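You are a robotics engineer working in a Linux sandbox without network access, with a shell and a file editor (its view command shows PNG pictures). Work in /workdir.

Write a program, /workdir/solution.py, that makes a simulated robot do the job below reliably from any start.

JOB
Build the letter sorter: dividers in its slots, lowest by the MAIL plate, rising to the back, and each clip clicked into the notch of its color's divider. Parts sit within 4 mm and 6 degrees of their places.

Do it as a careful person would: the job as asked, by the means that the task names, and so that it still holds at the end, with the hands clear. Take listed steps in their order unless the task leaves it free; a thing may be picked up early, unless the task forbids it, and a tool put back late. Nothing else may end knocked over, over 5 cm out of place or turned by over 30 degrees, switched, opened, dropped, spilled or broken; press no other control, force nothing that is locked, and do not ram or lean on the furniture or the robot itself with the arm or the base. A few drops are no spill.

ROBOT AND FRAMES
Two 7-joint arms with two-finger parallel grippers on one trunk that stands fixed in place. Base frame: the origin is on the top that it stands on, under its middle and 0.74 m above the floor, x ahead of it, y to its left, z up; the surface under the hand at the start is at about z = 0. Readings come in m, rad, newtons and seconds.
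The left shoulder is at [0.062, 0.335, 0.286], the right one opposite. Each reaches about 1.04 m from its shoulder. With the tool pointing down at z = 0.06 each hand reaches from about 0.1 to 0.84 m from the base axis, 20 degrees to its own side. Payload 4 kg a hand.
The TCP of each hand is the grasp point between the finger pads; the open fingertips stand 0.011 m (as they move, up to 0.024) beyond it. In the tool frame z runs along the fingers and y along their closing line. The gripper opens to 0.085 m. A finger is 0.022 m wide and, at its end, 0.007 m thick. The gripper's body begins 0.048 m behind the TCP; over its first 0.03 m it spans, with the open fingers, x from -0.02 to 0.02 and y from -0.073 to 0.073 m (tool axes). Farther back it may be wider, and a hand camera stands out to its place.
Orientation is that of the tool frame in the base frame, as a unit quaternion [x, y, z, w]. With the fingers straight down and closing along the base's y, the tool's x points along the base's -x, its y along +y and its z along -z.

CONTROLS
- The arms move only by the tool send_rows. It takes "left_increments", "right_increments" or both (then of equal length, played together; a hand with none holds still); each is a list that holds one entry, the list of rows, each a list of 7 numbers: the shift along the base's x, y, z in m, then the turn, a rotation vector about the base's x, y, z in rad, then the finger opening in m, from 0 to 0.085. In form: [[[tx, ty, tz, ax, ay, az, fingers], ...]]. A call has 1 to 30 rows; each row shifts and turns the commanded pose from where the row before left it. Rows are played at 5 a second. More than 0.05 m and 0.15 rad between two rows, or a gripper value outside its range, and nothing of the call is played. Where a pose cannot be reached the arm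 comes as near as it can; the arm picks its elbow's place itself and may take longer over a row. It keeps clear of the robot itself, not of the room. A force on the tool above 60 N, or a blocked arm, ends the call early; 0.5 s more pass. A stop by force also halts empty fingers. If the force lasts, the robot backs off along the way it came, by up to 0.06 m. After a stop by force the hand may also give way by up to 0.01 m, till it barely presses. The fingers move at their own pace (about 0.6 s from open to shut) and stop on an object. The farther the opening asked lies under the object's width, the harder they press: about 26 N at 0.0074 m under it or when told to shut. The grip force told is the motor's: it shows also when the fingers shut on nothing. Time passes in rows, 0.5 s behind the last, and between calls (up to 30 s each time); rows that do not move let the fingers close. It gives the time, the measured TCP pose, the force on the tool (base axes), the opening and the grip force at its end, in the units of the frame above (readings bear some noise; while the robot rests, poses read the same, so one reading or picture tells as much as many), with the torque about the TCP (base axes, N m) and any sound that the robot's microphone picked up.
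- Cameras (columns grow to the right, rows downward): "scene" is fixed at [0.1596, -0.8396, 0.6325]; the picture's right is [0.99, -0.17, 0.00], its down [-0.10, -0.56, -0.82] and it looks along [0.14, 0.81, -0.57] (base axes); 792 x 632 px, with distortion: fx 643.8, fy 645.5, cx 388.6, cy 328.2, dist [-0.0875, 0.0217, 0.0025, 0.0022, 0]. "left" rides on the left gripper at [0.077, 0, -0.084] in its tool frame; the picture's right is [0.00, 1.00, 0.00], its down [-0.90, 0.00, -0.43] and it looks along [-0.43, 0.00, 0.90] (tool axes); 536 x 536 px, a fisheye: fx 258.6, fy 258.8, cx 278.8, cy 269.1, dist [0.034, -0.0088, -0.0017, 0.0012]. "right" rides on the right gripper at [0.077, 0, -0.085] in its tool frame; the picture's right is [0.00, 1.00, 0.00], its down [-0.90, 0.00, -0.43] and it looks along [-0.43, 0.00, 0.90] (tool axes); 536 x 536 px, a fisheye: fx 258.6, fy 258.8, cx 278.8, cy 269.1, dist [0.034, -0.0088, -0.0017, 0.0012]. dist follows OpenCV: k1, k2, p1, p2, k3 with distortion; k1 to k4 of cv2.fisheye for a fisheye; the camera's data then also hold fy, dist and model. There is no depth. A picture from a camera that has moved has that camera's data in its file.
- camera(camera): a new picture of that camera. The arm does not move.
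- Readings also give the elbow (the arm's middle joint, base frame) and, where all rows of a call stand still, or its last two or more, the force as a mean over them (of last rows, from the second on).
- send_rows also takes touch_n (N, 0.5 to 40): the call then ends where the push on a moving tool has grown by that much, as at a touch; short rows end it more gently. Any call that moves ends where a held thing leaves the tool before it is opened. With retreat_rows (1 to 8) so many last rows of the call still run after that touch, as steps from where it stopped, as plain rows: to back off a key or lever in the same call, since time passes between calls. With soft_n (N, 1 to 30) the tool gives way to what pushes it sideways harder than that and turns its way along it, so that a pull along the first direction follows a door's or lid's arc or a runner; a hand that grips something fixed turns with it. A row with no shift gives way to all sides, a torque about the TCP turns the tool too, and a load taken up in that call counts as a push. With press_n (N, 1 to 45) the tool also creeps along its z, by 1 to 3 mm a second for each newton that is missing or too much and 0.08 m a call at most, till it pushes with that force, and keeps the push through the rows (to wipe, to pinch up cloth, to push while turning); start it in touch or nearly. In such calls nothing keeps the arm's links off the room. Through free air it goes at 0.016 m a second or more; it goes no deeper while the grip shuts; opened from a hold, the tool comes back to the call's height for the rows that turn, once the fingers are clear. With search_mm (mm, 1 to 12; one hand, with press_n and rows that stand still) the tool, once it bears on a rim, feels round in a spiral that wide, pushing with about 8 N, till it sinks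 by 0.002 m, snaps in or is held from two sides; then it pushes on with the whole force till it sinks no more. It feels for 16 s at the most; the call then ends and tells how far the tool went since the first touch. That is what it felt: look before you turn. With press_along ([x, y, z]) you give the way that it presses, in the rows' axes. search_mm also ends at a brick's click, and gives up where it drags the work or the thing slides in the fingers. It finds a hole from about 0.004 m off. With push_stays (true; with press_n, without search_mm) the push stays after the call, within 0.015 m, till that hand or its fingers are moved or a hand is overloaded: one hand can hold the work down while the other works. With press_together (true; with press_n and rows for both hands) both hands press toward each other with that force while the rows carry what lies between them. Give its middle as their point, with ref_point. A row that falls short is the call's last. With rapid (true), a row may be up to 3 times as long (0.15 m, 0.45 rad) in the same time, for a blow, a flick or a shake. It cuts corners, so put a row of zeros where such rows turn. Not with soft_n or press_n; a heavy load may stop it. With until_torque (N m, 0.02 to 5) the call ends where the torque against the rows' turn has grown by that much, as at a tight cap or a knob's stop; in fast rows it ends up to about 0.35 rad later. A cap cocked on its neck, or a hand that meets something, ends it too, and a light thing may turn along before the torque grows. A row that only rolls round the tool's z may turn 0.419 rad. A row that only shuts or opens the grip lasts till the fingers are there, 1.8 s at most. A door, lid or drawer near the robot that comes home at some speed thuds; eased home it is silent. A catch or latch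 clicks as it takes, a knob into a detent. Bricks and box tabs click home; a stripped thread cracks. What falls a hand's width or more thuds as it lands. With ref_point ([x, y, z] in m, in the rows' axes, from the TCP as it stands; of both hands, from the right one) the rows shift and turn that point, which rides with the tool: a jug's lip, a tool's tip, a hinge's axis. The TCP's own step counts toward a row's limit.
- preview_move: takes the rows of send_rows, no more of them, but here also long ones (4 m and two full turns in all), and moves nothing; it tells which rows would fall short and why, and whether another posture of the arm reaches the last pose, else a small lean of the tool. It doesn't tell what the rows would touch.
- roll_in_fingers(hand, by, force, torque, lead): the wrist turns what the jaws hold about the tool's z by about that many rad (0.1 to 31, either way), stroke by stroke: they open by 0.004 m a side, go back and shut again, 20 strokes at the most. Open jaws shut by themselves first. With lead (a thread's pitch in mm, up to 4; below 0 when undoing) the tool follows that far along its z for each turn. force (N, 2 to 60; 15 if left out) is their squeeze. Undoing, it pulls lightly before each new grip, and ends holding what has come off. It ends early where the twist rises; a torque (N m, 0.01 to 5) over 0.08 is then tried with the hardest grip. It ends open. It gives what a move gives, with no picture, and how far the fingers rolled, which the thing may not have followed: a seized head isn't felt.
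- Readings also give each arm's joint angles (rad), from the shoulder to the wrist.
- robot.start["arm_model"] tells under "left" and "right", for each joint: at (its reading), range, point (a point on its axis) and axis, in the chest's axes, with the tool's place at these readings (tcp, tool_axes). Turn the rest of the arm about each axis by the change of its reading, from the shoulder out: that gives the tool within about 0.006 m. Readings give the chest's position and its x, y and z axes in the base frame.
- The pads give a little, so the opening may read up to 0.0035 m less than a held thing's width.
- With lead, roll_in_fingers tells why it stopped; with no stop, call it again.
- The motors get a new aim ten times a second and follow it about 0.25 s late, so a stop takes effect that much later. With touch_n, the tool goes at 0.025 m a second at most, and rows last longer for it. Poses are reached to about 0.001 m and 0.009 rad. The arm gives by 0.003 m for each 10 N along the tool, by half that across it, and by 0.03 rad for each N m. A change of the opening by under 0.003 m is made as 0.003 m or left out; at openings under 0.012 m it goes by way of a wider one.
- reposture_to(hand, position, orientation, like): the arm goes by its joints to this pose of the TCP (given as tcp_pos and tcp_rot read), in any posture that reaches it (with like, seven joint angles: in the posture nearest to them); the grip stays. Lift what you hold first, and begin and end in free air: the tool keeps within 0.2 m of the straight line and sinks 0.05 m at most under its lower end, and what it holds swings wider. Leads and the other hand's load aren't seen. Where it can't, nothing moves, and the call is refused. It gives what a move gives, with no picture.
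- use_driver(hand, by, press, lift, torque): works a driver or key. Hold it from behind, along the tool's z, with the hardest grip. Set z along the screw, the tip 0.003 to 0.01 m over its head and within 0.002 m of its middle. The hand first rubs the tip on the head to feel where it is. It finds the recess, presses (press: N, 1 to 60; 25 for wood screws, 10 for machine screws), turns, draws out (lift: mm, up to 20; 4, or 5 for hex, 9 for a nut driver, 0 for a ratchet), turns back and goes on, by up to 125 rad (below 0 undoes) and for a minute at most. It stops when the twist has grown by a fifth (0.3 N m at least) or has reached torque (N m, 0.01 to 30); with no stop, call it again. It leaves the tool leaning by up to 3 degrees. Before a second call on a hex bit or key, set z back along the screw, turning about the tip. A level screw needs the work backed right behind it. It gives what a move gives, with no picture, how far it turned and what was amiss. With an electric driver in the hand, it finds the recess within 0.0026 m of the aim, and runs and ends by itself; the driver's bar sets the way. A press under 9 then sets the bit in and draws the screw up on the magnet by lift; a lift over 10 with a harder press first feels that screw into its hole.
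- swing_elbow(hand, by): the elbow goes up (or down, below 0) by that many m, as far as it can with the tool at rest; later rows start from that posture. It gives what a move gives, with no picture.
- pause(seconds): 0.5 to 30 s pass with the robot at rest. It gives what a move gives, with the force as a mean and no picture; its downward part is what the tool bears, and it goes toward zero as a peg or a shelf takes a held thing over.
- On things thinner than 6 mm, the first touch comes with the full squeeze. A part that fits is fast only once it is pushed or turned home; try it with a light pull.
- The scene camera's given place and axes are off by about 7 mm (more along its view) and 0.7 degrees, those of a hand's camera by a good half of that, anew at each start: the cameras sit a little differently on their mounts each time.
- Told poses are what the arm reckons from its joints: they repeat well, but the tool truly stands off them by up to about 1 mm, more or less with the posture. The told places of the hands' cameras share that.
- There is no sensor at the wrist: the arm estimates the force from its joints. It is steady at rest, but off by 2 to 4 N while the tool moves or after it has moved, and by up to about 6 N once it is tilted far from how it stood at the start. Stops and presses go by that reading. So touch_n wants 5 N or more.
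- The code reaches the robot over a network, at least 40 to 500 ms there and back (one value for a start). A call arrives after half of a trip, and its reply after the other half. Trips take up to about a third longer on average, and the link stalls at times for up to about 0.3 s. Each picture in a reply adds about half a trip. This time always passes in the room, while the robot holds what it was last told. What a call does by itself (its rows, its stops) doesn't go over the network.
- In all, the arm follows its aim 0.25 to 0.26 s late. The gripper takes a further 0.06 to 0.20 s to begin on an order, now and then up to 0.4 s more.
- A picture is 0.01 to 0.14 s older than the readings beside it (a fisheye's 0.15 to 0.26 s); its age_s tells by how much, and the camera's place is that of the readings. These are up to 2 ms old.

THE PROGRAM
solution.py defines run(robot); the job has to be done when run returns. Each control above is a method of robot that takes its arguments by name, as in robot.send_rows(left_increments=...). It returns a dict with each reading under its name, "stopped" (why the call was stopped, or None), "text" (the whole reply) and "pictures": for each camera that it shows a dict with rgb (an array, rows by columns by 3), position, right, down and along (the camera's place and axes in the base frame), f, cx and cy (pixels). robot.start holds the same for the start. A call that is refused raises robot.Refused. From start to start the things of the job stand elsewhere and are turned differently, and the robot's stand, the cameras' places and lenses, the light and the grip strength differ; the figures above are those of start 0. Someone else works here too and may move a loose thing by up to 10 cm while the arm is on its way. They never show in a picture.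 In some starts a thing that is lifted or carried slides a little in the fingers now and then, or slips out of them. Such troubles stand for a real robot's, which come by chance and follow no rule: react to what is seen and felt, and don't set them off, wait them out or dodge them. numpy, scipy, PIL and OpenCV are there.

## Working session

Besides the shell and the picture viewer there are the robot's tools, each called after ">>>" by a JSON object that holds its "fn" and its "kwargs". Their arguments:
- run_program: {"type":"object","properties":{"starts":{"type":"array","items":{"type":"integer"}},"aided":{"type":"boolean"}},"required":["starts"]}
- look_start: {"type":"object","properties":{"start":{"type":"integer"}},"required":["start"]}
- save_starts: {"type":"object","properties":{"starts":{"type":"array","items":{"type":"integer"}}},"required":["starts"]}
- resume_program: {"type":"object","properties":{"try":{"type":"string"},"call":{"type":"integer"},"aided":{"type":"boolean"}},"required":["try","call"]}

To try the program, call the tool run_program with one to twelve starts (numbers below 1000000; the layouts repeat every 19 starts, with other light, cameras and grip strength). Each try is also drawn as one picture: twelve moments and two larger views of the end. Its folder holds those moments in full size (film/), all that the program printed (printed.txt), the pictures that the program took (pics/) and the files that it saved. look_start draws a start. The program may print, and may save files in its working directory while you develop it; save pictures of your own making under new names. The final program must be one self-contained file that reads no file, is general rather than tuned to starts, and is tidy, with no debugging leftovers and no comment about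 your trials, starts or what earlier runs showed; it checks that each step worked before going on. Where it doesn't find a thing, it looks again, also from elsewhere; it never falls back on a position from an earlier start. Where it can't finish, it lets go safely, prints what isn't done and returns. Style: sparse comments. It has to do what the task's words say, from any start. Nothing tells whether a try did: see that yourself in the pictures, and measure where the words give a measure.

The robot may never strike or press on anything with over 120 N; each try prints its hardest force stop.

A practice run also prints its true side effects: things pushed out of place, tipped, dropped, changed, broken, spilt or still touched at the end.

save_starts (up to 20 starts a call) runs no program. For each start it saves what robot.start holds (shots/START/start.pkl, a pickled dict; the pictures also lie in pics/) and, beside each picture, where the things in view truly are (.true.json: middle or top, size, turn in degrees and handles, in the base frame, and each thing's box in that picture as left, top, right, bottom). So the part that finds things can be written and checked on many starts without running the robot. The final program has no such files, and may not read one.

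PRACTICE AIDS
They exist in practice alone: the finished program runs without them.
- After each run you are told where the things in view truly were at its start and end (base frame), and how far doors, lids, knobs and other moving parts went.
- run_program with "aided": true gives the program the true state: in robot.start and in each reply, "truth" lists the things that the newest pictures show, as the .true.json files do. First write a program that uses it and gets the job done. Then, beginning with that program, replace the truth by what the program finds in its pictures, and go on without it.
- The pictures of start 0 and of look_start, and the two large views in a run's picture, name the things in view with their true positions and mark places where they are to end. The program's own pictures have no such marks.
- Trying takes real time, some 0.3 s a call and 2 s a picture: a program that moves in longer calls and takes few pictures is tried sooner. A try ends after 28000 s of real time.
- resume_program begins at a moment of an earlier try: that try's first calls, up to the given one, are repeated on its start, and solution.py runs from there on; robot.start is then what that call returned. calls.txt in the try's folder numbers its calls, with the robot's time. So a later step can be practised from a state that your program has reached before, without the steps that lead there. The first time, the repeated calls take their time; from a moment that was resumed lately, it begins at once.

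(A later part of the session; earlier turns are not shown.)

```bash
cd /workdir; cat src/7_job.py
```

```text
# ---------------------------------------------------------------- the job

SURVEY_EYES = {"right": ((0.45, -0.42), (0.25, -0.42), (0.3, -0.25), (0.45, -0.14), (0.19, -0.1)),
               "left": ((0.45, 0.42), (0.27, 0.38), (0.45, 0.16), (0.2, 0.1))}
SURVEY_DETOURS = ((0, 0), (0.02, 0.04), (-0.02, -0.04), (0.04, -0.03), (-0.03, 0.03))
CALIBRATION_EYES = (((0, -0.08), 90), ((-0.07, 0), 0), ((0.02, 0.11), 270), ((0.07, 0), 180))
SIDE_EYES = ((0.04, 0.2, 0.19), (0.1, 0.21, 0.2), (0.05, 0.26, 0.22), (0.14, 0.26, 0.24))
BASE_EYES = ((-0.08, 0.02, 0), (0.08, 0.02, 0), (0, 0.06, 0), (0, -0.02, 0))
SIDESTEPS = (0, 0, 0.001, -0.001, 0.002, -0.002)
ROUNDS, PATIENCE = 30, 10


class Cell:
    """The robot, what it knows of the desk, and the steps of the job."""

    def __init__(self, robot):
        self.robot, self.reply = robot, robot.start
        self.hands = [Hand("right", self), Hand("left", self)]
        self.base, self.front, self.clutter = Base(shift(0, 0, 0)), None, None
        self.heights, self.dividers, self.clips, self.clicked = {}, {}, {}, set()
        self.setbacks, self.random = 0, np.random.default_rng(0)

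    def parts(self):
        return [part for part in (self.base, *self.dividers.values(), *self.clips.values()) if part]

    def part_gaps(self, points, but=()):
        return box_gaps([part.box() for part in self.parts() if part not in but], points)

    def gaps(self, points, doubt=0.0):
        """How far points are from all that no hand holds; clutter counts as nearer by `doubt`."""
        gaps = self.part_gaps(points, [part for hand in self.hands if hand.held for part in hand.held.family()])
        return np.minimum(gaps, self.clutter.gaps(points) - doubt) if self.clutter else gaps

    def undone(self):
        """What the last survey and the steps since have left to do."""
        seated = [divider.color for divider in self.base.carried]
        return ([f"the {color} divider is not in its slot" for color in COLORS if color not in seated]
                + [f"the {color} clip is not clicked on" for color in COLORS if color not in self.clicked])

    # ------------------------------------------------------------ looking

    def overview(self, hand, eyes, detour):
        views = []
        for x, y in np.add(eyes, SURVEY_DETOURS[detour % len(SURVEY_DETOURS)]):
            patch = [(across, y + along, 0.03) for across in (0.16, 0.28, 0.4) for along in (-0.2, -0.07, 0.07, 0.2)]
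            if hand.aim((x, y, 0.35), patch):
                views.append(hand.picture())
        hand.park()
        return views

    def survey(self, detour):
        """Look over the desk, check what is built and find the parts that are still loose."""
        base, views = self.base, []
        self.hands[1].park()
        for hand, side in zip(self.hands, (-1, 1)):
            over_sorter = [base.pose[:2, 3] + (-0.01, 0.07 * side)] if self.heights else []
            views += self.overview(hand, [*SURVEY_EYES[hand.name], *over_sorter], detour)
        if self.front is None:
            self.calibrate(views)
        find_sorter(views, base, self.front)
        if self.heights:
            nearest = sorted(views, key=lambda view: np.linalg.norm((view.eye - base.pose[:3, 3])[:2]))
            self.check_dividers(nearest)
            self.check_clips(nearest)
        else:
            self.dividers = {divider.color: divider for divider in identify_dividers(views, [base])}
            self.heights = {color: divider.height for color, divider in self.dividers.items()}
        for color, height in self.heights.items():
            self.dividers[color] = self.dividers.get(color) or find_divider(views, color, height, self.parts())
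        for color in COLORS:
            self.clips[color] = self.clips.get(color) or find_clip(views, color, self.parts())
        self.clutter = Clutter(views, self.parts())

    def shows_seated(self, views, part, carrier, known):
        """Whether the views, nearest first, show a part in its seat; less is asked of one that was felt to go there."""
        seat, scene = part.seat(carrier), self.base.family()
        part.put(seat)
        share = fit(views[:2], [part], scene, {part: leeway(0.3, 0.2) if known else leeway(2, 2)}, 6)[0]
        if known or share <= LIKELY:
            return known and share > TRACE
        misses = [seat @ shift(along, 0, part.PERCH) for along in (-0.02, -0.012, -0.005, 0.005, 0.012, 0.02)]
        fit_best_of(views[:6], part, [part.pose, *misses], scene, leeway(2, 2))
        return part.is_home(carrier)

    def check_dividers(self, views):
        base = self.base
        fit(views[:6], base.family(), base.family(), {view: leeway(1, 0.15) for view in views[:6]}, 4)
        known = {divider.color: divider for divider in base.carried}
        for color in sorted(self.heights, key=lambda color: color not in known):
            divider = known.get(color) or Divider(color, self.heights[color], base.pose)
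            seated = self.shows_seated(views, divider, base, color in known)
            base.carried = [other for other in base.carried if other is not divider] + ([divider] if seated else [])
        self.dividers = {divider.color: divider for divider in base.carried}

    def check_clips(self, views):
        self.clips = {}
        for divider in self.base.carried:
            clip = divider.carried[0] if divider.carried else Clip(divider.color, divider.pose)
            divider.carried = [clip] if self.shows_seated(views, clip, divider, clip.color in self.clicked) else []
            self.clips.update({clip.color: clip for clip in divider.carried})
        self.clicked &= set(self.clips)

    def calibrate(self, survey_views):
        """Find how each camera really sits on its hand, and which side of the base bears the MAIL plate."""
        base, votes = self.base, 0
        find_sorter(survey_views, base, -X, 0.1)
        slots = carry(base.pose, [(x, y, BASE_SIZE[2]) for x in (-0.06, 0, 0.06) for y in SLOT_PLACES])
        for hand in self.hands:
            views = [hand.picture() for eye, spin in CALIBRATION_EYES
                     if hand.aim(carry(base.pose, (*eye, 0.245)), slots, heading(base.pose) + spin + np.r_[-30, 0, 30])]
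            hand.park()
            hand.correction = np.eye(4)
            free = {base: leeway((10, 10, 0.2), (0, 0, 5)), hand: leeway(5, 0.5)}
            base.put(level(base.pose, 0))
            fit(views, [base], [], free, 16)
            share = fit(views, [base], [], free | {view: leeway(0.3, 0.05) for view in views}, 4, ["slot"])[0]
            if len(views) < 2 or share < 0.7:
                raise Trouble("the base could not be measured")
            votes += sum(plate_vote(view, base.pose) - plate_vote(view, base.pose @ turn(Z, 180)) for view in views)
        if abs(votes) < 0.2:
            raise Trouble("the MAIL plate is not to be seen")
        self.front = -np.sign(votes) * base.pose[:3, 1]

    def locate(self, hand, part):
        """Refine a loose part's pose from the hand's view."""
        view = hand.picture()
        if fit_best_of([view], part, [part.pose], self.parts(), part.play(), (4, 14)) < FOUND:
            raise Trouble(f"the {part.name} is not where it was")
        return view

    def locate_sorter(self, views):
        """Match the sorter to the working hand's view, which comes first; other views may give a little."""
        free = {self.base: leeway((8, 8, 0.7), (0, 0, 3))} | {view: leeway(1, 0.15) for view in views[1:]}
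        members = [self.base, *self.base.carried]
        for divider in self.base.carried:
            divider.put(divider.seat(self.base))
        fit(views, members, self.parts(), free, 12)
        free.update({divider: leeway((0.5, 0.5, 0.1), (0.5, 0, 0.3)) for divider in self.base.carried})
        if np.mean(fit(views, members, self.parts(), free, 5)) < FOUND:
            raise Trouble("the sorter is not where it was")

    def locate_held(self, hand, views, slide):
        """Find how the part sits in the fingers, where it may have slid or swung.

        Where it lies flat between the pads, what it seems to do across them is an error of the camera."""
        part, tool, correction = hand.held, views[0].tool, hand.correction
        free = {part: hand.play(slide)} | ({} if hand.grasp.by_ear else {hand: leeway(0, (0.4, 0, 0.4))})
        grip, results = shift(0, 0, 0.012), []
        for down, swing in ((0, 0), (slide, 0), (0, 10), (0, -10), (slide, 22), (slide, -22), (2 * slide, 0), (0, 40),
                            (0, -40)):
            part.put(tool @ grip @ shift(0, 0, down / 1000) @ turn(Y, swing) @ inverse(grip) @ hand.hold)
            hand.correction = correction
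            results.append((fit(views, [part], self.parts(), free, 14)[0], inverse(tool) @ part.pose, hand.correction))
            if results[-1][0] > SURE:
                break
        share, *found = max(results, key=lambda result: result[0])
        hand.hold, hand.correction = found if share > FOUND else (hand.hold, correction)
        part.put(tool @ hand.hold)
        if share <= FOUND:
            raise Trouble(f"the {part.name} is not to be seen in the fingers")

    def measure_up(self, hand, views, slide):
        self.locate_sorter(views)
        self.locate_held(hand, views, slide)
        self.locate_sorter(views)

    def watch(self, hand, part):
        """Bring the free hand to where it sees a held part and the slot below it, if there is such a place."""
        base = self.base.pose
        mirror = np.sign([base[1, 0] * hand.arm.points[0, 1], base[0, 1], 1])
        points = np.vstack([part.corners(), carry(base, [(x, 0, BASE_SIZE[2]) for x in (-0.07, 0.07)])])
        return any(hand.aim(carry(base, mirror * eye), points) for eye in SIDE_EYES)

    # ------------------------------------------------------------ handling

    def reach_for(self, part, plans):
        """Bring a hand above the part by the first plan that works out."""
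        for plan in plans[:6]:
            plan.hand.set_opening(plan.opening)
            if plan.hand.other.park() and plan.hand.travel(plan.hover):
                self.locate(plan.hand, part)
                if plan.hand.can_follow(
                        [part.pose @ plan.grasp.pose @ shift(0, 0, -back) for back in (STANDOFF, 0)]):
                    return plan
        raise Trouble(f"no hand can reach the {part.name}")

    def pick(self, part, plans):
        plan = self.reach_for(part, plans)
        hand, grasp = plan.hand, plan.grasp
        before = grasp.pose @ shift(0, 0, -STANDOFF)
        hand.approach(part.pose @ before)
        view = self.locate(hand, part)
        if isinstance(part, Clip) and closed_side([view], part, self.parts()) < -0.1:
            raise Trouble(f"the {part.name} is the other way round")
        hand.settle(part.pose @ before)
        if grasp.by_ear:
            hand.ground_fingertips(part.pose @ grasp.pose, grasp.span)
        else:
            hand.approach(part.pose @ grasp.pose)
            hand.settle(part.pose @ grasp.pose)
        hand.grip(part, grasp)
        if grasp.by_ear:
            hand.lift(2 * CARRY_HEIGHT)
            self.locate_held(hand, [hand.picture()], 0)
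        return plan

    def set_down(self, hand, goal):
        """Put the held part on the desk, or back where it came from, with the tool at the goal."""
        hand.ferry([goal], 0.035)
        hand.approach(shift(0, 0, 0.035) @ goal)
        hand.settle(shift(0, 0, 0.035) @ goal)
        hand.feel_down(0.045)
        hand.release()
        hand.rise()

    def lay_down(self, plan):
        part = plan.hand.held
        self.set_down(plan.hand, plan.goal @ inverse(plan.hand.hold))
        pile = part.pose[2, 3] - plan.goal[2, 3]
        part.put(shift(0, 0, pile if pile > 0.005 else 0) @ plan.goal)

    def fetch(self, part, carrier):
        """Take a part so that it can go to its seat, after laying it handier where that is needed."""
        for moves in range(6):
            plan = self.pick(part, Planner(self, part).plans_for_seat(carrier, 2.2 * (1 + moves)))
            if plan.goal[2, 3] > BASE_SIZE[2]:
                return plan.hand
            self.lay_down(plan)
        raise Trouble(f"the {part.name} does not come upright")

    def over_seat(self, hand, carrier, aside, height):
        """The tool pose that puts the held part over its seat."""
        hand.held.put(hand.pose @ hand.hold)
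        return shift(aside * self.base.pose[:3, 1] + height * Z) @ hand.held.seat(carrier) @ inverse(hand.hold)

    def insert(self, hand, divider):
        """Seat the held divider; it is measured from beside its slot, unless a taller one stands there."""
        beside = 0.022 * all(other.height < divider.height for other in self.base.carried)
        goals = shift(beside * self.base.pose[:3, 1]) @ divider.seats(self.base) @ inverse(hand.hold)
        hand.ferry(goals, TONGUE_HEIGHT + 0.02)
        if hand.grasp.by_ear:
            self.locate_held(hand, [hand.picture()], 0)
        hand.approach(self.over_seat(hand, self.base, beside, TONGUE_HEIGHT + 0.02))
        watchers = [hand, hand.other] if self.watch(hand.other, divider) else [hand]
        for aside in SIDESTEPS:
            views = [watcher.picture() for watcher in watchers]
            self.measure_up(hand, views, 10)
            hand.approach(self.over_seat(hand, self.base, aside, TONGUE_HEIGHT + 0.006))
            hand.settle(self.over_seat(hand, self.base, aside, TONGUE_HEIGHT + 0.0025),
                        carry(hand.hold, (0, 0, -divider.height)))
            sunk = hand.feel_down(TONGUE_HEIGHT + 0.008)
            if sunk < TONGUE_HEIGHT - 0.001 and not hand.grasp.by_ear:
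                sunk += hand.search(8)
            if sunk > TONGUE_HEIGHT - 0.001 and self.is_in_slot(hand, views):
                break
            hand.lift(sunk + 0.006)
            hand.approach(self.over_seat(hand, self.base, beside, TONGUE_HEIGHT + 0.02))
        else:
            raise Trouble(f"the {divider.name} does not go into its slot")
        hand.release()
        hand.other.park()
        hand.rise()
        divider.put(divider.seat(self.base))
        self.base.carried.append(divider)

    def is_in_slot(self, hand, last_views):
        views, divider = [view.hand.picture() for view in last_views], hand.held
        for view, last in zip(views, last_views):
            view.offset = last.offset
        share = fit(views, [divider], self.parts(), {divider: hand.play(5)}, 14)[0]
        tongue = carry(inverse(self.base.pose) @ divider.pose, [(x, 0, -divider.height) for x in (-0.06, 0.06)])
        return share > FOUND and tongue[:, 2].max() < BASE_SIZE[2] - TONGUE_HEIGHT + 0.005

    def free_clip(self, clip):
        """Lift out a divider next to a clip that has fallen between them, till the other hand has taken the clip."""
        base, options = self.base, []
        for divider in sorted(base.carried, key=lambda other: abs((inverse(other.pose) @ clip.pose)[1, 3]))[:2]:
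            rescues = Planner(self, clip, divider.family()).shifting_plans(5)
            for lift in Planner(self, divider, divider.carried).plans(FACE_GRASPS, divider.pose[None]):
                rescue = min((plan.cost for plan in rescues if plan.hand is not lift.hand), default=20)
                options.append((lift.cost + 3 * rescue + (lift.hand.name == "right"), divider, lift))
        if not options:
            raise Trouble(f"no hand can reach the {clip.name}")
        options.sort(key=lambda option: option[0])
        divider = options[0][1]
        holder = self.pick(divider, [lift for _, other, lift in options if other is divider]).hand
        base.carried.remove(divider)
        holder.rise()
        holder.park()
        views = self.overview(holder.other, carry(base.pose, BASE_EYES)[:, :2], self.setbacks)
        self.clips[clip.color] = None
        self.clips[clip.color] = find_clip(views, clip.color, self.parts())
        clip = self.seen("clip", clip.color)
        self.lay_down(self.pick(clip, Planner(self, clip).shifting_plans(16)))
        self.insert(holder, divider)
        return clip

    def click_on(self, hand, clip, divider):
        sleeve = NOTCH_DEPTH + CHANNEL_DEPTH
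        hand.ferry(clip.seats(divider) @ inverse(hand.hold), sleeve + 0.01)
        hand.snapped = False
        for aside in SIDESTEPS:
            hand.approach(self.over_seat(hand, divider, 0, sleeve + 0.01))
            self.measure_up(hand, [hand.picture()], 4)
            hand.settle(self.over_seat(hand, divider, aside, sleeve + 0.002))
            if hand.feel_down(sleeve + 0.003) > CHANNEL_DEPTH:
                break
            hand.lift(0.008)
        else:
            raise Trouble(f"the {clip.name} does not go onto its divider")
        hand.press((17, 23))
        if not hand.snapped:
            hand.search(23)
        hand.press([30])
        hand.release()
        hand.rise()
        if not hand.snapped:
            raise Trouble(f"the {clip.name} did not click")
        clip.put(clip.seat(divider))
        divider.carried = [clip]
        self.clicked.add(clip.color)

    def push_home(self, clip, divider):
        """Push with shut fingers on a clip that sits in its notch but was not heard to click."""
        plan = self.reach_for(clip, Planner(self, clip).plans(PUSHES, clip.pose[None], spares=[0.0]))
        hand, goal = plan.hand, level(clip.pose, clip.seat(divider)[2, 3] + 0.01) @ plan.grasp.pose
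        hand.approach(goal)
        hand.settle(goal)
        hand.snapped = False
        proud = 0.01 - hand.feel_down(0.018)
        if proud > -0.005:
            hand.press((18, 27, 36))
        hand.rise()
        if hand.snapped or -0.005 < proud < 0.0008:
            self.clicked.add(clip.color)
        else:
            divider.carried = []

    def back_off(self):
        """Put down what is held and bring both hands clear."""
        for hand in sorted(self.hands, key=lambda hand: hand.held is not None):
            try:
                hand.rise()
                if hand.held:
                    self.set_down(hand, hand.origin)
                hand.park()
            except (Trouble, self.robot.Refused, ValueError) as trouble:
                print(f"While backing off: {trouble}.")

    def seen(self, kind, color):
        part = (self.dividers if kind == "divider" else self.clips)[color]
        if not part:
            raise Trouble(f"the {color} {kind} is not to be seen")
        return part

    def seat_divider(self, divider):
        self.insert(self.fetch(divider, self.base), divider)

    def mount_clip(self, clip, divider):
        if clip in divider.carried:
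            self.push_home(clip, divider)
        if clip.color in self.clicked:
            return
        on_base = np.abs(carry(inverse(self.base.pose), clip.pose[:3, 3]) / BASE_SIZE)[:2].max() < 0.5
        if on_base and not Planner(self, clip).plans_for_seat(divider, 0):
            clip = self.free_clip(clip)
        self.click_on(self.fetch(clip, divider), clip, divider)

    def work(self):
        """Do what the last survey leaves to do; the clips wait till a survey shows all dividers in place."""
        loose = [color for color in self.heights if self.dividers[color] not in self.base.carried]
        for color in loose:
            self.seat_divider(self.seen("divider", color))
            self.setbacks = 0
        for color in () if loose else self.heights:
            if color not in self.clicked:
                self.mount_clip(self.seen("clip", color), self.dividers[color])
                self.setbacks = 0


def run(robot):
    cell = Cell(robot)
    for detour in range(ROUNDS):
        try:
            cell.survey(detour)
            if not cell.undone():
                print("The letter sorter is built.")
                return
            cell.work()
        except (Trouble, robot.Refused, ValueError) as trouble:
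            print(f"Looking again: {trouble}.")
            cell.setbacks += 1
        cell.back_off()
        if cell.setbacks > PATIENCE:
            break
    print("Not done: " + ("; ".join(cell.undone()) or "the last check") + ".")
```

```bash
cd /workdir; cat runs/026_start2/printed.txt | tail -20 | cut -c1-200; tail -12 runs/026_start2/trace.txt | cut -c1-220; cat dev/tail.py
```

```text
  File "solution.py", line 1934, in run
    try: _run(robot)
         ~~~~^^^^^^^
  File "solution.py", line 2021, in experiment
    look()
    ~~~~^^
  File "solution.py", line 1984, in look
    if share < SURE: find_fallen(views, d, [p for p in cell.parts() if p is not d], 0.3)
                     ~~~~~~~~~~~^^^^^^^^^^^^^^^^^^^^^^^^^^^^^^^^^^^^^^^^^^^^^^^^^^^^^^^^
  File "solution.py", line 732, in find_fallen
    for peak in color_peaks(views, images[part.color], 5):
                ~~~~~~~~~~~^^^^^^^^^^^^^^^^^^^^^^^^^^^^^^
  File "solution.py", line 722, in color_peaks
    score = ndimage.gaussian_filter([values.sum(0) / (shown.sum(0) + 2) for values, shown in layers], (0.6, 1.5, 1.5))
    sigmas = _ni_support._normalize_sequence(sigma, num_axes)
    raise RuntimeError(err)
RuntimeError: sequence argument must have length equal to input rank
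  File "solution.py", line 732, in find_fallen
    for peak in color_peaks(views, images[part.color], 5):
                ~~~~~~~~~~~^^^^^^^^^^^^^^^^^^^^^^^^^^^^^^
  File "solution.py", line 722, in color_peaks
    score = ndimage.gaussian_filter([values.sum(0) / (shown.sum(0) + 2) for values, shown in layers], (0.6, 1.5, 1.5))
    sigmas = _ni_support._normalize_sequence(sigma, num_axes)
    raise RuntimeError(err)
RuntimeError: sequence argument must have length equal to input rank

cpu 50 MB 413


# ---- development logging
import pickle, time, traceback, os
np.set_printoptions(precision=2, suppress=True, linewidth=200)
LOG = []
import builtins
TRACE_FILE = open('trace.txt', 'w') if os.path.basename(os.getcwd()) != 'workdir' else None
def print(*a):
    if a and isinstance(a[0], str) and a[0][:1].isalpha(): builtins.print(*a)
    builtins.print(*a, file=TRACE_FILE, flush=True)
def six(p): return np.r_[p[:3,3]*1000,np.degrees(Rotation.from_matrix(p[:3,:3]).as_rotvec())]
_vi = View.__init__
def _view_init(self, picture, hand):
    _vi(self, picture, hand); self.n = len(LOG)
    LOG.append(dict(pic={k: v for k, v in picture.items() if k != 'rgb'}, hand=hand.name, reply={k: v for k, v in hand.cell.reply.items() if k not in ('pictures','text','truth')}, corr=hand.correction.copy(), mounts=list(hand.mounts)))
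View.__init__ = _view_init
FITS = []
def state(p): return (type(p).__name__, getattr(p,'color',None), getattr(p,'height',None), p.pose.copy(), [c.name for c in p.carried])
_fit = fit
QUIET = [0]
def fit(views, parts, scene, free, reach=10, paints=None):
    before = [p.pose.copy() for p in parts]
    rec = dict(views=[v.n for v in views], parts=[state(p) for p in parts], scene=[state(p) for p in scene], corr={v.hand.name: v.hand.correction.copy() for v in views})
    r = _fit(views, parts, scene, free, reach, paints)
    if not QUIET[0]:
        rec['after'] = [state(p) for p in parts]; rec['offsets']=[v.offset.copy() for v in views]; FITS.append(rec)
        print('      fit#%d' % (len(FITS)-1), [v.n for v in views], '; '.join('%s %.2f %s' % (p.name, s, np.round(six(inverse(b) @ p.pose),1).tolist()) for p, s, b in zip(parts, r, before)))
    return r
def wrap(cls, name, quiet=False, show=None):
    f = getattr(cls, name)
    def g(self, *a, **k):
        cell = self if isinstance(self, Cell) else self.cell
        t0, c0 = cell.reply['t'], time.process_time()
        if show is None: print('%6.0f %s %s' % (t0, name, ' '.join(getattr(x, 'name', '') for x in a if hasattr(x, 'name'))))
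        QUIET[0] += quiet
        try: r = f(self, *a, **k)
        finally: QUIET[0] -= quiet
        if show: show(self, a, r, time.process_time() - c0)
        return r
    setattr(cls, name, g)
def show_calibrate(c, a, r, cpu): print('%6.0f calibrated views..%d' % (c.reply['t'], len(LOG)-1), [np.round(six(h.correction),2).tolist() for h in c.hands], c.front)
wrap(Cell, 'calibrate', False, show_calibrate)
def show_survey(c, a, r, cpu):
    print('%6.0f surveyed cpu %.0f views..%d' % (c.reply['t'], cpu, len(LOG)-1), 'corr', [np.round(six(h.correction),1).tolist() for h in c.hands])
    for p in c.parts(): print('       ', p.name, getattr(p,'height',''), np.round(p.pose[:3,3]*1000,1), 'yaw %.1f' % heading(p.pose), 'up', p.pose[2,:3], [x.name for x in p.carried])
def show_plans(s, a, r, cpu):
    print('       plans %d cpu %.1f' % (len(r), cpu), [(round(float(p.cost),2), p.hand.name, np.round(six(p.grasp.pose)[:3]).tolist(), round(float(np.degrees(np.arccos(np.clip(-(s.part.pose@p.grasp.pose)[2,2],-1,1))))), np.round(p.goal[:3,3],2).tolist()) for p in r[:1]])
def off_seat(h):
    if not h.held: return ''
    p=h.held; c=h.cell; carrier=c.base if isinstance(p,Divider) else next((d for d in c.base.carried if d.color==p.color),None)
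    if carrier is None: return ''
    pose=h.pose@h.hold; seat=max(p.seats(carrier),key=lambda s:s[:3,0]@pose[:3,0])
    if distance(pose,seat)>0.04: return ''
    low=(0,0,-p.height) if isinstance(p,Divider) else (0,0,-0.0125)
    return 'off '+str(np.round((carry(pose,low)-carry(seat,low))@c.base.pose[:3,:3]*1000,1).tolist())
def show_feel(h, a, r, cpu): print('       feel %.1f of %.1f' % (r*1000, a[0]*1000), off_seat(h), 'snap' if h.snapped else '')
def show_search(h, a, r, cpu): print('       search %.1f' % (r*1000), off_seat(h), 'snap' if h.snapped else '', (h.cell.reply['stopped'] or '')[30:150])
def show_in(c, a, r, cpu): print('       in slot', r)
def show_held(c, a, r, cpu): print('       held', np.round(six(a[0].hold),1).tolist(), 'corr', np.round(six(a[0].correction),2).tolist())
wrap(Hand,'search',False,show_search); wrap(Cell,'is_in_slot',False,show_in); wrap(Cell,'locate_held',False,show_held)
_so = Hand.set_opening
def set_opening(self, opening):
    closing = opening < self.opening and not self.held and self.pose[2, 3] < 0.14
    _so(self, opening)
    if closing: print('       shut to %.1f reads %.1f' % (opening * 1000, self.width * 1000), self.reading('wrist_force'))
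Hand.set_opening = set_opening
_cg = Hand.check_grip
def check_grip(self):
    if self.held and self.width < self.grasp.span - 0.003:
        print('       SLIP at %.1f' % self.cell.reply['t'], self.held.name, 'tcp', np.round(self.pose[:3,3]*1000), 'from', np.round(self.origin[:3,3]*1000), self.cell.reply['stopped'], [l for l in self.cell.reply['text'].split('\n') if 'heard' in l])
    _cg(self)
Hand.check_grip = check_grip
def show_settle(h, a, r, cpu): print('       settle', np.round(six(inverse(a[0]) @ h.pose),1).tolist())
def show_look(h, a, r, cpu):
    if not r: print('       no look', h.name, np.round(a[0],2))
def show_press(h, a, r, cpu): print('       press', h.snapped, off_seat(h), h.reading('wrist_force'))
def show_grip(h, a, r, cpu): print('       grip', h.name, h.width, h.reading('gripper_force'), h.reading('wrist_force'))
def show_travel(h, a, r, cpu):
    if not r: print('       no travel', h.name, np.round(h.q,2), np.round(a[0],2))
def show_reposture(h, a, r, cpu):
    if not r: print('       refused', h.name, np.round(a[0],2))
    elif np.abs(h.q-a[0]).max()>0.15: print('       other posture', h.name, np.round(a[0],2), h.q)
def show_reach(h, a, r, cpu):
    if not r: print('       cannot reach')
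for n in ('seat_divider','mount_clip','click_on','push_home','set_down','back_off','free_clip','insert'): wrap(Cell, n)
wrap(Cell, 'survey', True, show_survey)
wrap(Planner, 'plans', False, show_plans)
for n, s in dict(feel_down=show_feel, settle=show_settle, aim=show_look, press=show_press, grip=show_grip, travel=show_travel, reposture=show_reposture, can_follow=show_reach, has_room_along=lambda h, a, r, cpu: print('       low way', r, 'z', np.round(np.percentile(a[0][:, 2, 3], [0, 50, 100])*1000), 'n', len(a[0]))).items(): wrap(Hand, n, False, s)
_run = run
def run(robot):
    _rp = robot.reposture_to
    def reposture_to(**k):
        try: return _rp(**k)
        except robot.Refused as e: print('       why:', str(e)[:260]); raise
    robot.reposture_to = reposture_to
    try: _run(robot)
    except Exception:
        print(traceback.format_exc()); raise
    finally:
        pickle.dump(dict(start={k: v for k, v in robot.start.items() if k != 'text'}, views=LOG, fits=FITS), open('log.pkl', 'wb'))
        print('cpu', round(time.process_time()), 'MB', __import__('resource').getrusage(0).ru_maxrss // 1024)
```

```bash
cd /workdir; for s in 2 4 7 11; do grep -v "^  File\|^    \S\|^Trace" runs/026_start$s/trace.txt | tail -22 | cut -c1-220; echo; done | head -90
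```

```text
       settle [0.1, -0.7, -0.0, -0.0, -0.1, -0.2]
       feel 13.2 of 13.0  
       shut to 53.0 reads 52.7 [-0.1, 0.6, 2.7]
RESULT (34, 5, 0, 0, 12) left side 1.0 view 36 sunk 13.2 fz -1.3 2.4 2.7 grip 0.4 span 65.0 w [52.7, 0, 0, 0] moved None est [437.9 400.   10.9] ([437.0, 399.0, 8.0], -180.0) ([437.0, 400.0, 5.0], -172.0)
look 0.97 [437.5 400.8   4.7] 8.4 [-0.01  1.    0.08] ([437.0, 400.0, 5.0], -171.0)
       plans 3 cpu 0.1 [(0.85, 'right', [-53.0, 19.0, -6.0], 29, [0.44, 0.35, 0.01])]
      fit#17 [40] green divider 0.96 [0.9, -0.8, 1.0, 1.2, 0.4, -0.4]
      fit#18 [40] green divider 0.96 [0.9, -0.9, 1.0, 1.3, 0.4, -0.4]
      fit#19 [41] green divider 0.96 [0.7, -0.5, -0.4, -0.1, -0.1, 0.6]
      fit#20 [41] green divider 0.96 [0.7, -0.5, -0.4, -0.1, -0.1, 0.6]
       settle [-0.5, -0.2, 0.3, -0.0, -0.2, -0.3]
       feel 8.6 of 13.0  
       shut to 54.1 reads 55.3 [-0.3, -1.6, -0.4]
RESULT (34, 10, 1, 0, 12) right side -1.0 view 42 sunk 8.6 fz -2.3 3.4 -0.4 grip 0.2 span 66.1 w [55.3, 0, 0, 0] moved None est [439.  400.4   4.4] ([438.0, 401.0, 7.0], -172.0) ([432.0, 408.0, 7.0], -170.0)
       no look right [0.4  0.4  0.25]
       no look right [0.48 0.4  0.25]
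         ~~~~^^^^^^^
                     ~~~~~~~~~~~^^^^^^^^^^^^^^^^^^^^^^^^^^^^^^^^^^^^^^^^^^^^^^^^^^^^^^^^
                ~~~~~~~~~~~^^^^^^^^^^^^^^^^^^^^^^^^^^^^^^
RuntimeError: sequence argument must have length equal to input rank

cpu 50 MB 413

       shut to 61.5 reads 61.7 [-1.1, 1.2, 3.4]
RESULT (34, 0, 0, 0, 3) left side 1.0 view 41 sunk 7.9 fz -0.7 -0.5 3.4 grip 1.0 span 64.5 w [61.7, 0, 0, 0] moved None est [444.5 446.5   3. ] ([445.0, 447.0, 3.0], 177.0) ([453.0, 461.0, 2.0], 173.0)
look 0.98 [453.5 460.9   1.9] -6.7 [0.   1.   0.01] ([453.0, 461.0, 2.0], 173.0)
       plans 4 cpu 0.1 [(0.86, 'right', [54.0, 18.0, -3.0], 44, [0.45, 0.41, 0.0])]
      fit#20 [45] green divider 0.95 [-0.2, -0.1, 0.2, 0.5, 0.2, 0.5]
      fit#21 [45] green divider 0.95 [-0.2, -0.0, 0.2, 0.6, 0.2, 0.6]
      fit#22 [46] green divider 0.96 [-0.2, 0.3, 0.1, 0.2, -0.1, -0.4]
      fit#23 [46] green divider 0.96 [-0.2, 0.3, 0.1, 0.2, -0.1, -0.4]
       settle [-0.4, -0.6, 0.5, 0.0, -0.3, -0.6]
       feel 7.2 of 13.0  
       shut to 54.1 reads 65.5 [0.4, -2.0, 0.2]
      fit#24 [49] green divider 0.91 [0.7, 0.2, -0.2, -8.1, 0.3, 0.9]
       feel 9.9 of 12.0  
RESULT (45, 10, 0, 0, 12) right side 1.0 view 47 sunk 7.2 fz -1.8 -1.0 0.2 grip 42.9 span 66.1 w [65.5, 65.5, 65.5, 65.5] moved [0.7, 0.2, -0.2, -8.1, 0.3, 0.9] est [452.9 460.6   2.9] ([453.0, 461.0, 2.0], 173.0) ([453.
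       no look right [0.41 0.46 0.25]
       no look right [0.49 0.46 0.25]
         ~~~~^^^^^^^
                     ~~~~~~~~~~~^^^^^^^^^^^^^^^^^^^^^^^^^^^^^^^^^^^^^^^^^^^^^^^^^^^^^^^^
                ~~~~~~~~~~~^^^^^^^^^^^^^^^^^^^^^^^^^^^^^^
RuntimeError: sequence argument must have length equal to input rank

cpu 50 MB 416

       settle [-0.9, -0.7, -0.1, 0.2, 0.1, 0.1]
       feel 4.9 of 13.0  
       shut to 54.1 reads 54.9 [0.9, -0.7, 0.9]
RESULT (0, 10, 0, 0, 12) left side 1.0 view 41 sunk 4.9 fz 0.2 2.9 0.9 grip 0.1 span 66.1 w [54.9, 0, 0, 0] moved None est [433.  404.8   5.2] ([433.0, 405.0, 5.0], 179.0) ([434.0, 406.0, 5.0], 178.0)
look 0.98 [433.7 405.2   4.3] -2.6 [-0.    1.    0.06] ([434.0, 406.0, 5.0], 178.0)
       plans 4 cpu 0.1 [(0.83, 'right', [53.0, 19.0, -2.0], 31, [0.43, 0.36, 0.01])]
      fit#20 [45] green divider 0.96 [2.2, 1.3, -0.6, 0.1, 0.6, 0.6]
      fit#21 [45] green divider 0.96 [2.2, 1.3, -0.6, 0.1, 0.6, 0.6]
      fit#22 [46] green divider 0.96 [0.4, 0.4, -0.2, -0.4, -0.1, -0.4]
      fit#23 [46] green divider 0.96 [0.4, 0.4, -0.2, -0.4, -0.1, -0.4]
       settle [-0.2, -0.8, -0.2, 0.0, -0.3, -0.2]
       feel 8.5 of 13.0  
       shut to 53.0 reads 53.6 [-0.1, 1.4, 2.7]
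RESULT (34, 5, 0, 0, 12) right side 1.0 view 47 sunk 8.5 fz 0.9 1.4 2.7 grip 0.0 span 65.0 w [53.6, 0, 0, 0] moved None est [435.9 406.    5.6] ([434.0, 406.0, 5.0], 178.0) ([435.0, 407.0, 5.0], -171.0)
       no look right [0.4  0.41 0.25]
       no look right [0.48 0.41 0.25]
         ~~~~^^^^^^^
                     ~~~~~~~~~~~^^^^^^^^^^^^^^^^^^^^^^^^^^^^^^^^^^^^^^^^^^^^^^^^^^^^^^^^
                ~~~~~~~~~~~^^^^^^^^^^^^^^^^^^^^^^^^^^^^^^
RuntimeError: sequence argument must have length equal to input rank

cpu 51 MB 414

       settle [0.1, 0.9, -0.1, 0.2, -0.2, -0.2]
       feel 4.7 of 13.0  
       shut to 54.1 reads 57.2 [0.5, -0.4, 8.9]
RESULT (0, 10, 0, 0, 12) left side 1.0 view 29 sunk 4.7 fz -1.0 0.4 8.9 grip 3.1 span 66.1 w [57.2, 0, 0, 0] moved None est [433.3 401.2   5.6] ([434.0, 401.0, 5.0], -177.0) ([436.0, 402.0, 6.0], -177.0)
look 0.98 [435.8 402.3   4.4] 3.5 [-0.    1.    0.06] ([436.0, 402.0, 5.0], -176.0)
       plans 4 cpu 0.1 [(0.84, 'right', [-53.0, 19.0, -2.0], 31, [0.44, 0.35, 0.01])]
      fit#12 [33] green divider 0.97 [-0.8, 0.8, 1.1, 0.1, -0.2, -0.5]
      fit#13 [33] green divider 0.97 [-0.8, 0.8, 1.1, 0.2, -0.2, -0.5]
      fit#14 [34] green divider 0.96 [1.0, 0.8, -1.0, -0.5, -0.0, 0.1]
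      fit#15 [34] green divider 0.96 [1.0, 0.8, -1.0, -0.6, -0.0, 0.1]
       settle [0.2, 0.3, -0.7, -0.3, -0.0, 0.1]
       feel 11.2 of 13.0  
       shut to 53.0 reads 49.1 [-3.2, -0.5, 5.5]
RESULT (34, 5, 0, 0, 12) right side -1.0 view 35 sunk 11.2 fz 0.3 3.1 5.5 grip 1.1 span 65.0 w [49.1, 0, 0, 0] moved None est [436.3 402.3   5.7] ([436.0, 402.0, 6.0], -177.0) ([437.0, 414.0, 5.0], -177.0)
       no look right [0.4  0.4  0.25]
       no look right [0.48 0.4  0.25]
         ~~~~^^^^^^^
                     ~~~~~~~~~~~^^^^^^^^^^^^^^^^^^^^^^^^^^^^^^^^^^^^^^^^^^^^^^^^^^^^^^^^
                ~~~~~~~~~~~^^^^^^^^^^^^^^^^^^^^^^^^^^^^^^
RuntimeError: sequence argument must have length equal to input rank
```

```bash
cd /workdir; grep -h "RESULT\|^trouble" runs/026_start*/printed.txt | cut -c1-260
```

```text
RESULT (0, 0, 0, 0, 12) left side 1.0 view 23 sunk 13.1 fz -1.6 -0.2 1.5 grip 0.5 span 64.5 w [53.6, 0, 0, 0] moved None est [437.  402.5  11.2] ([437.0, 403.0, 8.0], 173.0) ([435.0, 399.0, 6.0], -176.0)
RESULT (0, 10, 0, 0, 12) left side 1.0 view 29 sunk 4.7 fz -1.0 0.4 8.9 grip 3.1 span 66.1 w [57.2, 0, 0, 0] moved None est [433.3 401.2   5.6] ([434.0, 401.0, 5.0], -177.0) ([436.0, 402.0, 6.0], -177.0)
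RESULT (34, 5, 0, 0, 12) right side -1.0 view 35 sunk 11.2 fz 0.3 3.1 5.5 grip 1.1 span 65.0 w [49.1, 0, 0, 0] moved None est [436.3 402.3   5.7] ([436.0, 402.0, 6.0], -177.0) ([437.0, 414.0, 5.0], -177.0)
RESULT (0, 0, 0, 0, 12) left side 1.0 view 23 sunk 12.4 fz -0.5 -0.3 0.2 grip 0.2 span 64.5 w [52.5, 0, 0, 0] moved None est [435.1 397.7  11.5] ([436.0, 399.0, 9.0], 177.0) ([438.0, 400.0, 6.0], 180.0)
RESULT (0, 10, 0, 0, 12) left side 1.0 view 29 sunk 12.7 fz 0.7 0.0 0.7 grip 31.7 span 66.1 w [66.0, 66.0, 66.0, 66.0] moved [0.0, -6.2, -0.4, 4.1, 0.3, 0.2] est [438.2 399.9  11.1] ([438.0, 400.0, 8.0], 180.0) ([438.0, 399.0, 7.0], 180.0)
RESULT (34, 5, 0, 0, 12) left side 1.0 view 36 sunk 13.2 fz -1.3 2.4 2.7 grip 0.4 span 65.0 w [52.7, 0, 0, 0] moved None est [437.9 400.   10.9] ([437.0, 399.0, 8.0], -180.0) ([437.0, 400.0, 5.0], -172.0)
RESULT (34, 10, 1, 0, 12) right side -1.0 view 42 sunk 8.6 fz -2.3 3.4 -0.4 grip 0.2 span 66.1 w [55.3, 0, 0, 0] moved None est [439.  400.4   4.4] ([438.0, 401.0, 7.0], -172.0) ([432.0, 408.0, 7.0], -170.0)
RESULT (34, 10, 1, 0, 12) left side 1.0 view 23 sunk 10.5 fz -0.4 1.1 4.6 grip 42.5 span 66.1 w [65.5, 54.5, 0, 0] moved None est [436.8 440.4   3.8] ([437.0, 440.0, 2.0], 170.0) ([440.0, 443.0, 3.0], 168.0)
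RESULT (34, 17, 0, 0, 12) left side 1.0 view 29 sunk 8.5 fz 0.3 1.6 7.1 grip 38.3 span 68.5 w [66.5, 56.4, 0, 0] moved None est [444.3 444.8   3.1] ([444.0, 445.0, 3.0], 170.0) ([444.0, 445.0, 3.0], 171.0)
RESULT (0, 0, 0, 0, 3) left side 1.0 view 35 sunk 7.7 fz 0.7 1.8 6.8 grip 2.3 span 64.5 w [61.9, 0, 0, 0] moved None est [444.2 445.    3.6] ([444.0, 446.0, 3.0], 178.0) ([444.0, 446.0, 3.0], 178.0)
RESULT (34, 0, 0, 0, 3) left side 1.0 view 41 sunk 7.9 fz -0.7 -0.5 3.4 grip 1.0 span 64.5 w [61.7, 0, 0, 0] moved None est [444.5 446.5   3. ] ([445.0, 447.0, 3.0], 177.0) ([453.0, 461.0, 2.0], 173.0)
RESULT (45, 10, 0, 0, 12) right side 1.0 view 47 sunk 7.2 fz -1.8 -1.0 0.2 grip 42.9 span 66.1 w [65.5, 65.5, 65.5, 65.5] moved [0.7, 0.2, -0.2, -8.1, 0.3, 0.9] est [452.9 460.6   2.9] ([453.0, 461.0, 2.0], 173.0) ([453.0, 461.0, 2.0], 173.0)
RESULT (34, 0, 0, 0, 12) left side 1.0 view 23 sunk 12.6 fz 1.2 3.0 2.8 grip 0.3 span 64.5 w [53.3, 0, 0, 0] moved None est [433.7 400.3  11.4] ([434.0, 400.0, 8.0], 174.0) ([435.0, 401.0, 6.0], -180.0)
RESULT (34, 10, 0, 0, 3) left side 1.0 view 29 sunk 12.7 fz 1.1 2.9 2.0 grip 0.1 span 66.1 w [63.2, 0, 0, 0] moved None est [435.3 400.8  11.1] ([436.0, 401.0, 8.0], -180.0) ([433.0, 405.0, 5.0], 179.0)
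RESULT (0, 0, 0, 0, 12) left side 1.0 view 35 sunk 1.4 fz 1.9 3.4 6.0 grip 2.3 span 64.5 w [53.3, 0, 0, 0] moved None est [433.3 405.    5.1] ([433.0, 405.0, 5.0], 179.0) ([433.0, 405.0, 5.0], 179.0)
RESULT (0, 10, 0, 0, 12) left side 1.0 view 41 sunk 4.9 fz 0.2 2.9 0.9 grip 0.1 span 66.1 w [54.9, 0, 0, 0] moved None est [433.  404.8   5.2] ([433.0, 405.0, 5.0], 179.0) ([434.0, 406.0, 5.0], 178.0)
RESULT (34, 5, 0, 0, 12) right side 1.0 view 47 sunk 8.5 fz 0.9 1.4 2.7 grip 0.0 span 65.0 w [53.6, 0, 0, 0] moved None est [435.9 406.    5.6] ([434.0, 406.0, 5.0], 178.0) ([435.0, 407.0, 5.0], -171.0)
```

```bash
cd /workdir; cat dev/ed.py; cat dev/mkres.py; cat dev/drop.py dev/h2.py; cat dev/brief.sh
```

```text
def sub(p, a, b, n=1):
    p='/workdir/'+p; s=open(p).read(); assert s.count(a)>=1, (p,a); open(p,'w').write(s.replace(a,b) if n==0 else s.replace(a,b,n))
def between(p, a, b, new):
    p='/workdir/'+p; s=open(p).read(); i=s.index(a); j=s.index(b,i) if b else len(s); open(p,'w').write(s[:i]+new+s[j:])
# usage: mkres.py RUN FIT HAND|- body.py   -> solution.py that restores the state of that fit
import sys, base64, subprocess
exec(open('/workdir/dev/rep.py').read())
L=Log(sys.argv[1]); V,P,S=L.fit(int(sys.argv[2]))
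st=dict(L.D['start']); st['pictures']={n:{k:v for k,v in p.items() if k!='rgb'} for n,p in st['pictures'].items()}
last={v["hand"]:v for v in L.D["views"][:max([v.n for v in V] or [9999])+1]}
state=dict(start=st,parts=[(type(p).__name__,getattr(p,'color',None),getattr(p,'height',None),p.pose.tolist(),[c.name for c in p.carried]) for p in S],
  corr={n:v['corr'].tolist() for n,v in last.items()},mounts={n:np.array(v['mounts']).tolist() for n,v in last.items()},
  held=None if sys.argv[3]=='-' else (sys.argv[3],P[0].name,(inverse(V[0].tool)@P[0].pose).tolist()))
def plain(x):
    if isinstance(x,dict): return {k:plain(v) for k,v in x.items()}
    if isinstance(x,(list,tuple,np.ndarray)): return [plain(v) for v in x]
    return x.item() if hasattr(x,'item') else x
code='\nSTATE=%r\n'%plain(state)+'''
def restore(robot):
    robot.start=STATE['start']; c=Cell(robot); c.reply=robot.pause(seconds=0.5); by={}
    for kind,color,height,pose,carried in STATE['parts']:
        pose=np.array(pose); p=Base(pose) if kind=='Base' else Divider(color,height,pose) if kind=='Divider' else Clip(color,pose); p.names=carried; by[p.name]=p
    for p in by.values(): p.carried=[by[n] for n in p.names]
    c.base=by['base']; c.front=-c.base.pose[:3,1]; c.dividers={d.color:d for d in sorted([p for p in by.values() if isinstance(p,Divider)],key=lambda d:d.height)}; c.heights={k:d.height for k,d in c.dividers.items()}; c.clips={p.color:p for p in by.values() if isinstance(p,Clip)}
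    for h in c.hands:
        h.correction=np.array(STATE['corr'][h.name]); h.mounts=list(np.array(STATE['mounts'][h.name])); h.opening=OPEN if h.width>0.08 else h.width
        if STATE['held'] and STATE['held'][0]==h.name:
            h.held=by[STATE['held'][1]]; h.hold=np.array(STATE['held'][2]); h.opening=0.0; h.grasp=Grasp(inverse(h.hold),h.width,0); h.origin=h.pose
    return c
'''
src=''.join(open(f).read() for f in sorted(glob.glob('/workdir/src/*.py')))+open('/workdir/dev/tail.py').read()
open('/workdir/solution.py','w').write(src+code+open(sys.argv[4]).read())


# ---- development harness: lets go of held parts on the way, to practise the recovery
import zlib
DROP = dict(share=None, ferrying=False)
def drop_now(hand, step):
    print('       DROP', hand.held.name, DROP['share'], np.round((hand.pose @ hand.hold)[:3, 3] * 1000))
    DROP['share'] = None
    step = list(0.5 * np.array(step[:3])) + [0, 0, 0]
    rows = [step + [hand.opening]] * 1 + [step + [min(OPEN, hand.grasp.span + 0.009)]] * 3 + [[0] * 6 + [min(OPEN, hand.grasp.span + 0.009)]] * 4 + [[0] * 6 + [hand.opening]] * 2
    hand.cell.reply = hand.robot.send_rows(**{hand.name + '_increments': [rows]})
    if hand.width > hand.grasp.span - 0.003:
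        hand.cell.reply = hand.robot.send_rows(**{hand.name + '_increments': [[[0] * 6 + [hand.opening]] * 3]})
    hand.check_grip()
def arm_drops(robot, choose):
    rng = np.random.default_rng(zlib.crc32(robot.start['pictures']['scene']['rgb'].tobytes()))
    ferry, send = Hand.ferry, Hand.send
    def ferry2(h, goals, above):
        DROP['share'] = choose(h, goals, rng); DROP['ferrying'] = True
        try: ferry(h, goals, above)
        finally: DROP['ferrying'] = False
    def send2(h, rows, **o):
        if h.held and DROP['ferrying'] and DROP['share'] is not None and len(rows) > 8 and rows[0] != rows[-1]:
            k = max(1, int(DROP['share'] * len(rows)) - 2)
            send(h, rows[:k]); drop_now(h, rows[min(k, len(rows) - 1)])
        return send(h, rows, **o)
    Hand.ferry, Hand.send = ferry2, send2
    return rng
PATIENCE = 4
_run2 = run
def run(robot):
    todo = {}
    def choose(h, goals, rng):
        to_seat = (goals[0] @ h.hold)[2, 3] > 0.05
        if to_seat and h.held.name in todo: return todo.pop(h.held.name)
    rng = arm_drops(robot, choose)
    if rng.random() < 0.6:
        todo[rng.choice(COLORS) + ' divider'] = rng.uniform(0.25, 1.05)
    else:
        for c in rng.choice(COLORS, 2, replace=False): todo[c + ' clip'] = rng.uniform(0.85, 1.1)
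    print('       todo', todo)
    _run2(robot)
#!/bin/bash
# brief trace of a run
grep -v "fit#\|settle\|other posture" /workdir/runs/$1/trace.txt | cut -c1-${2:-170}
```

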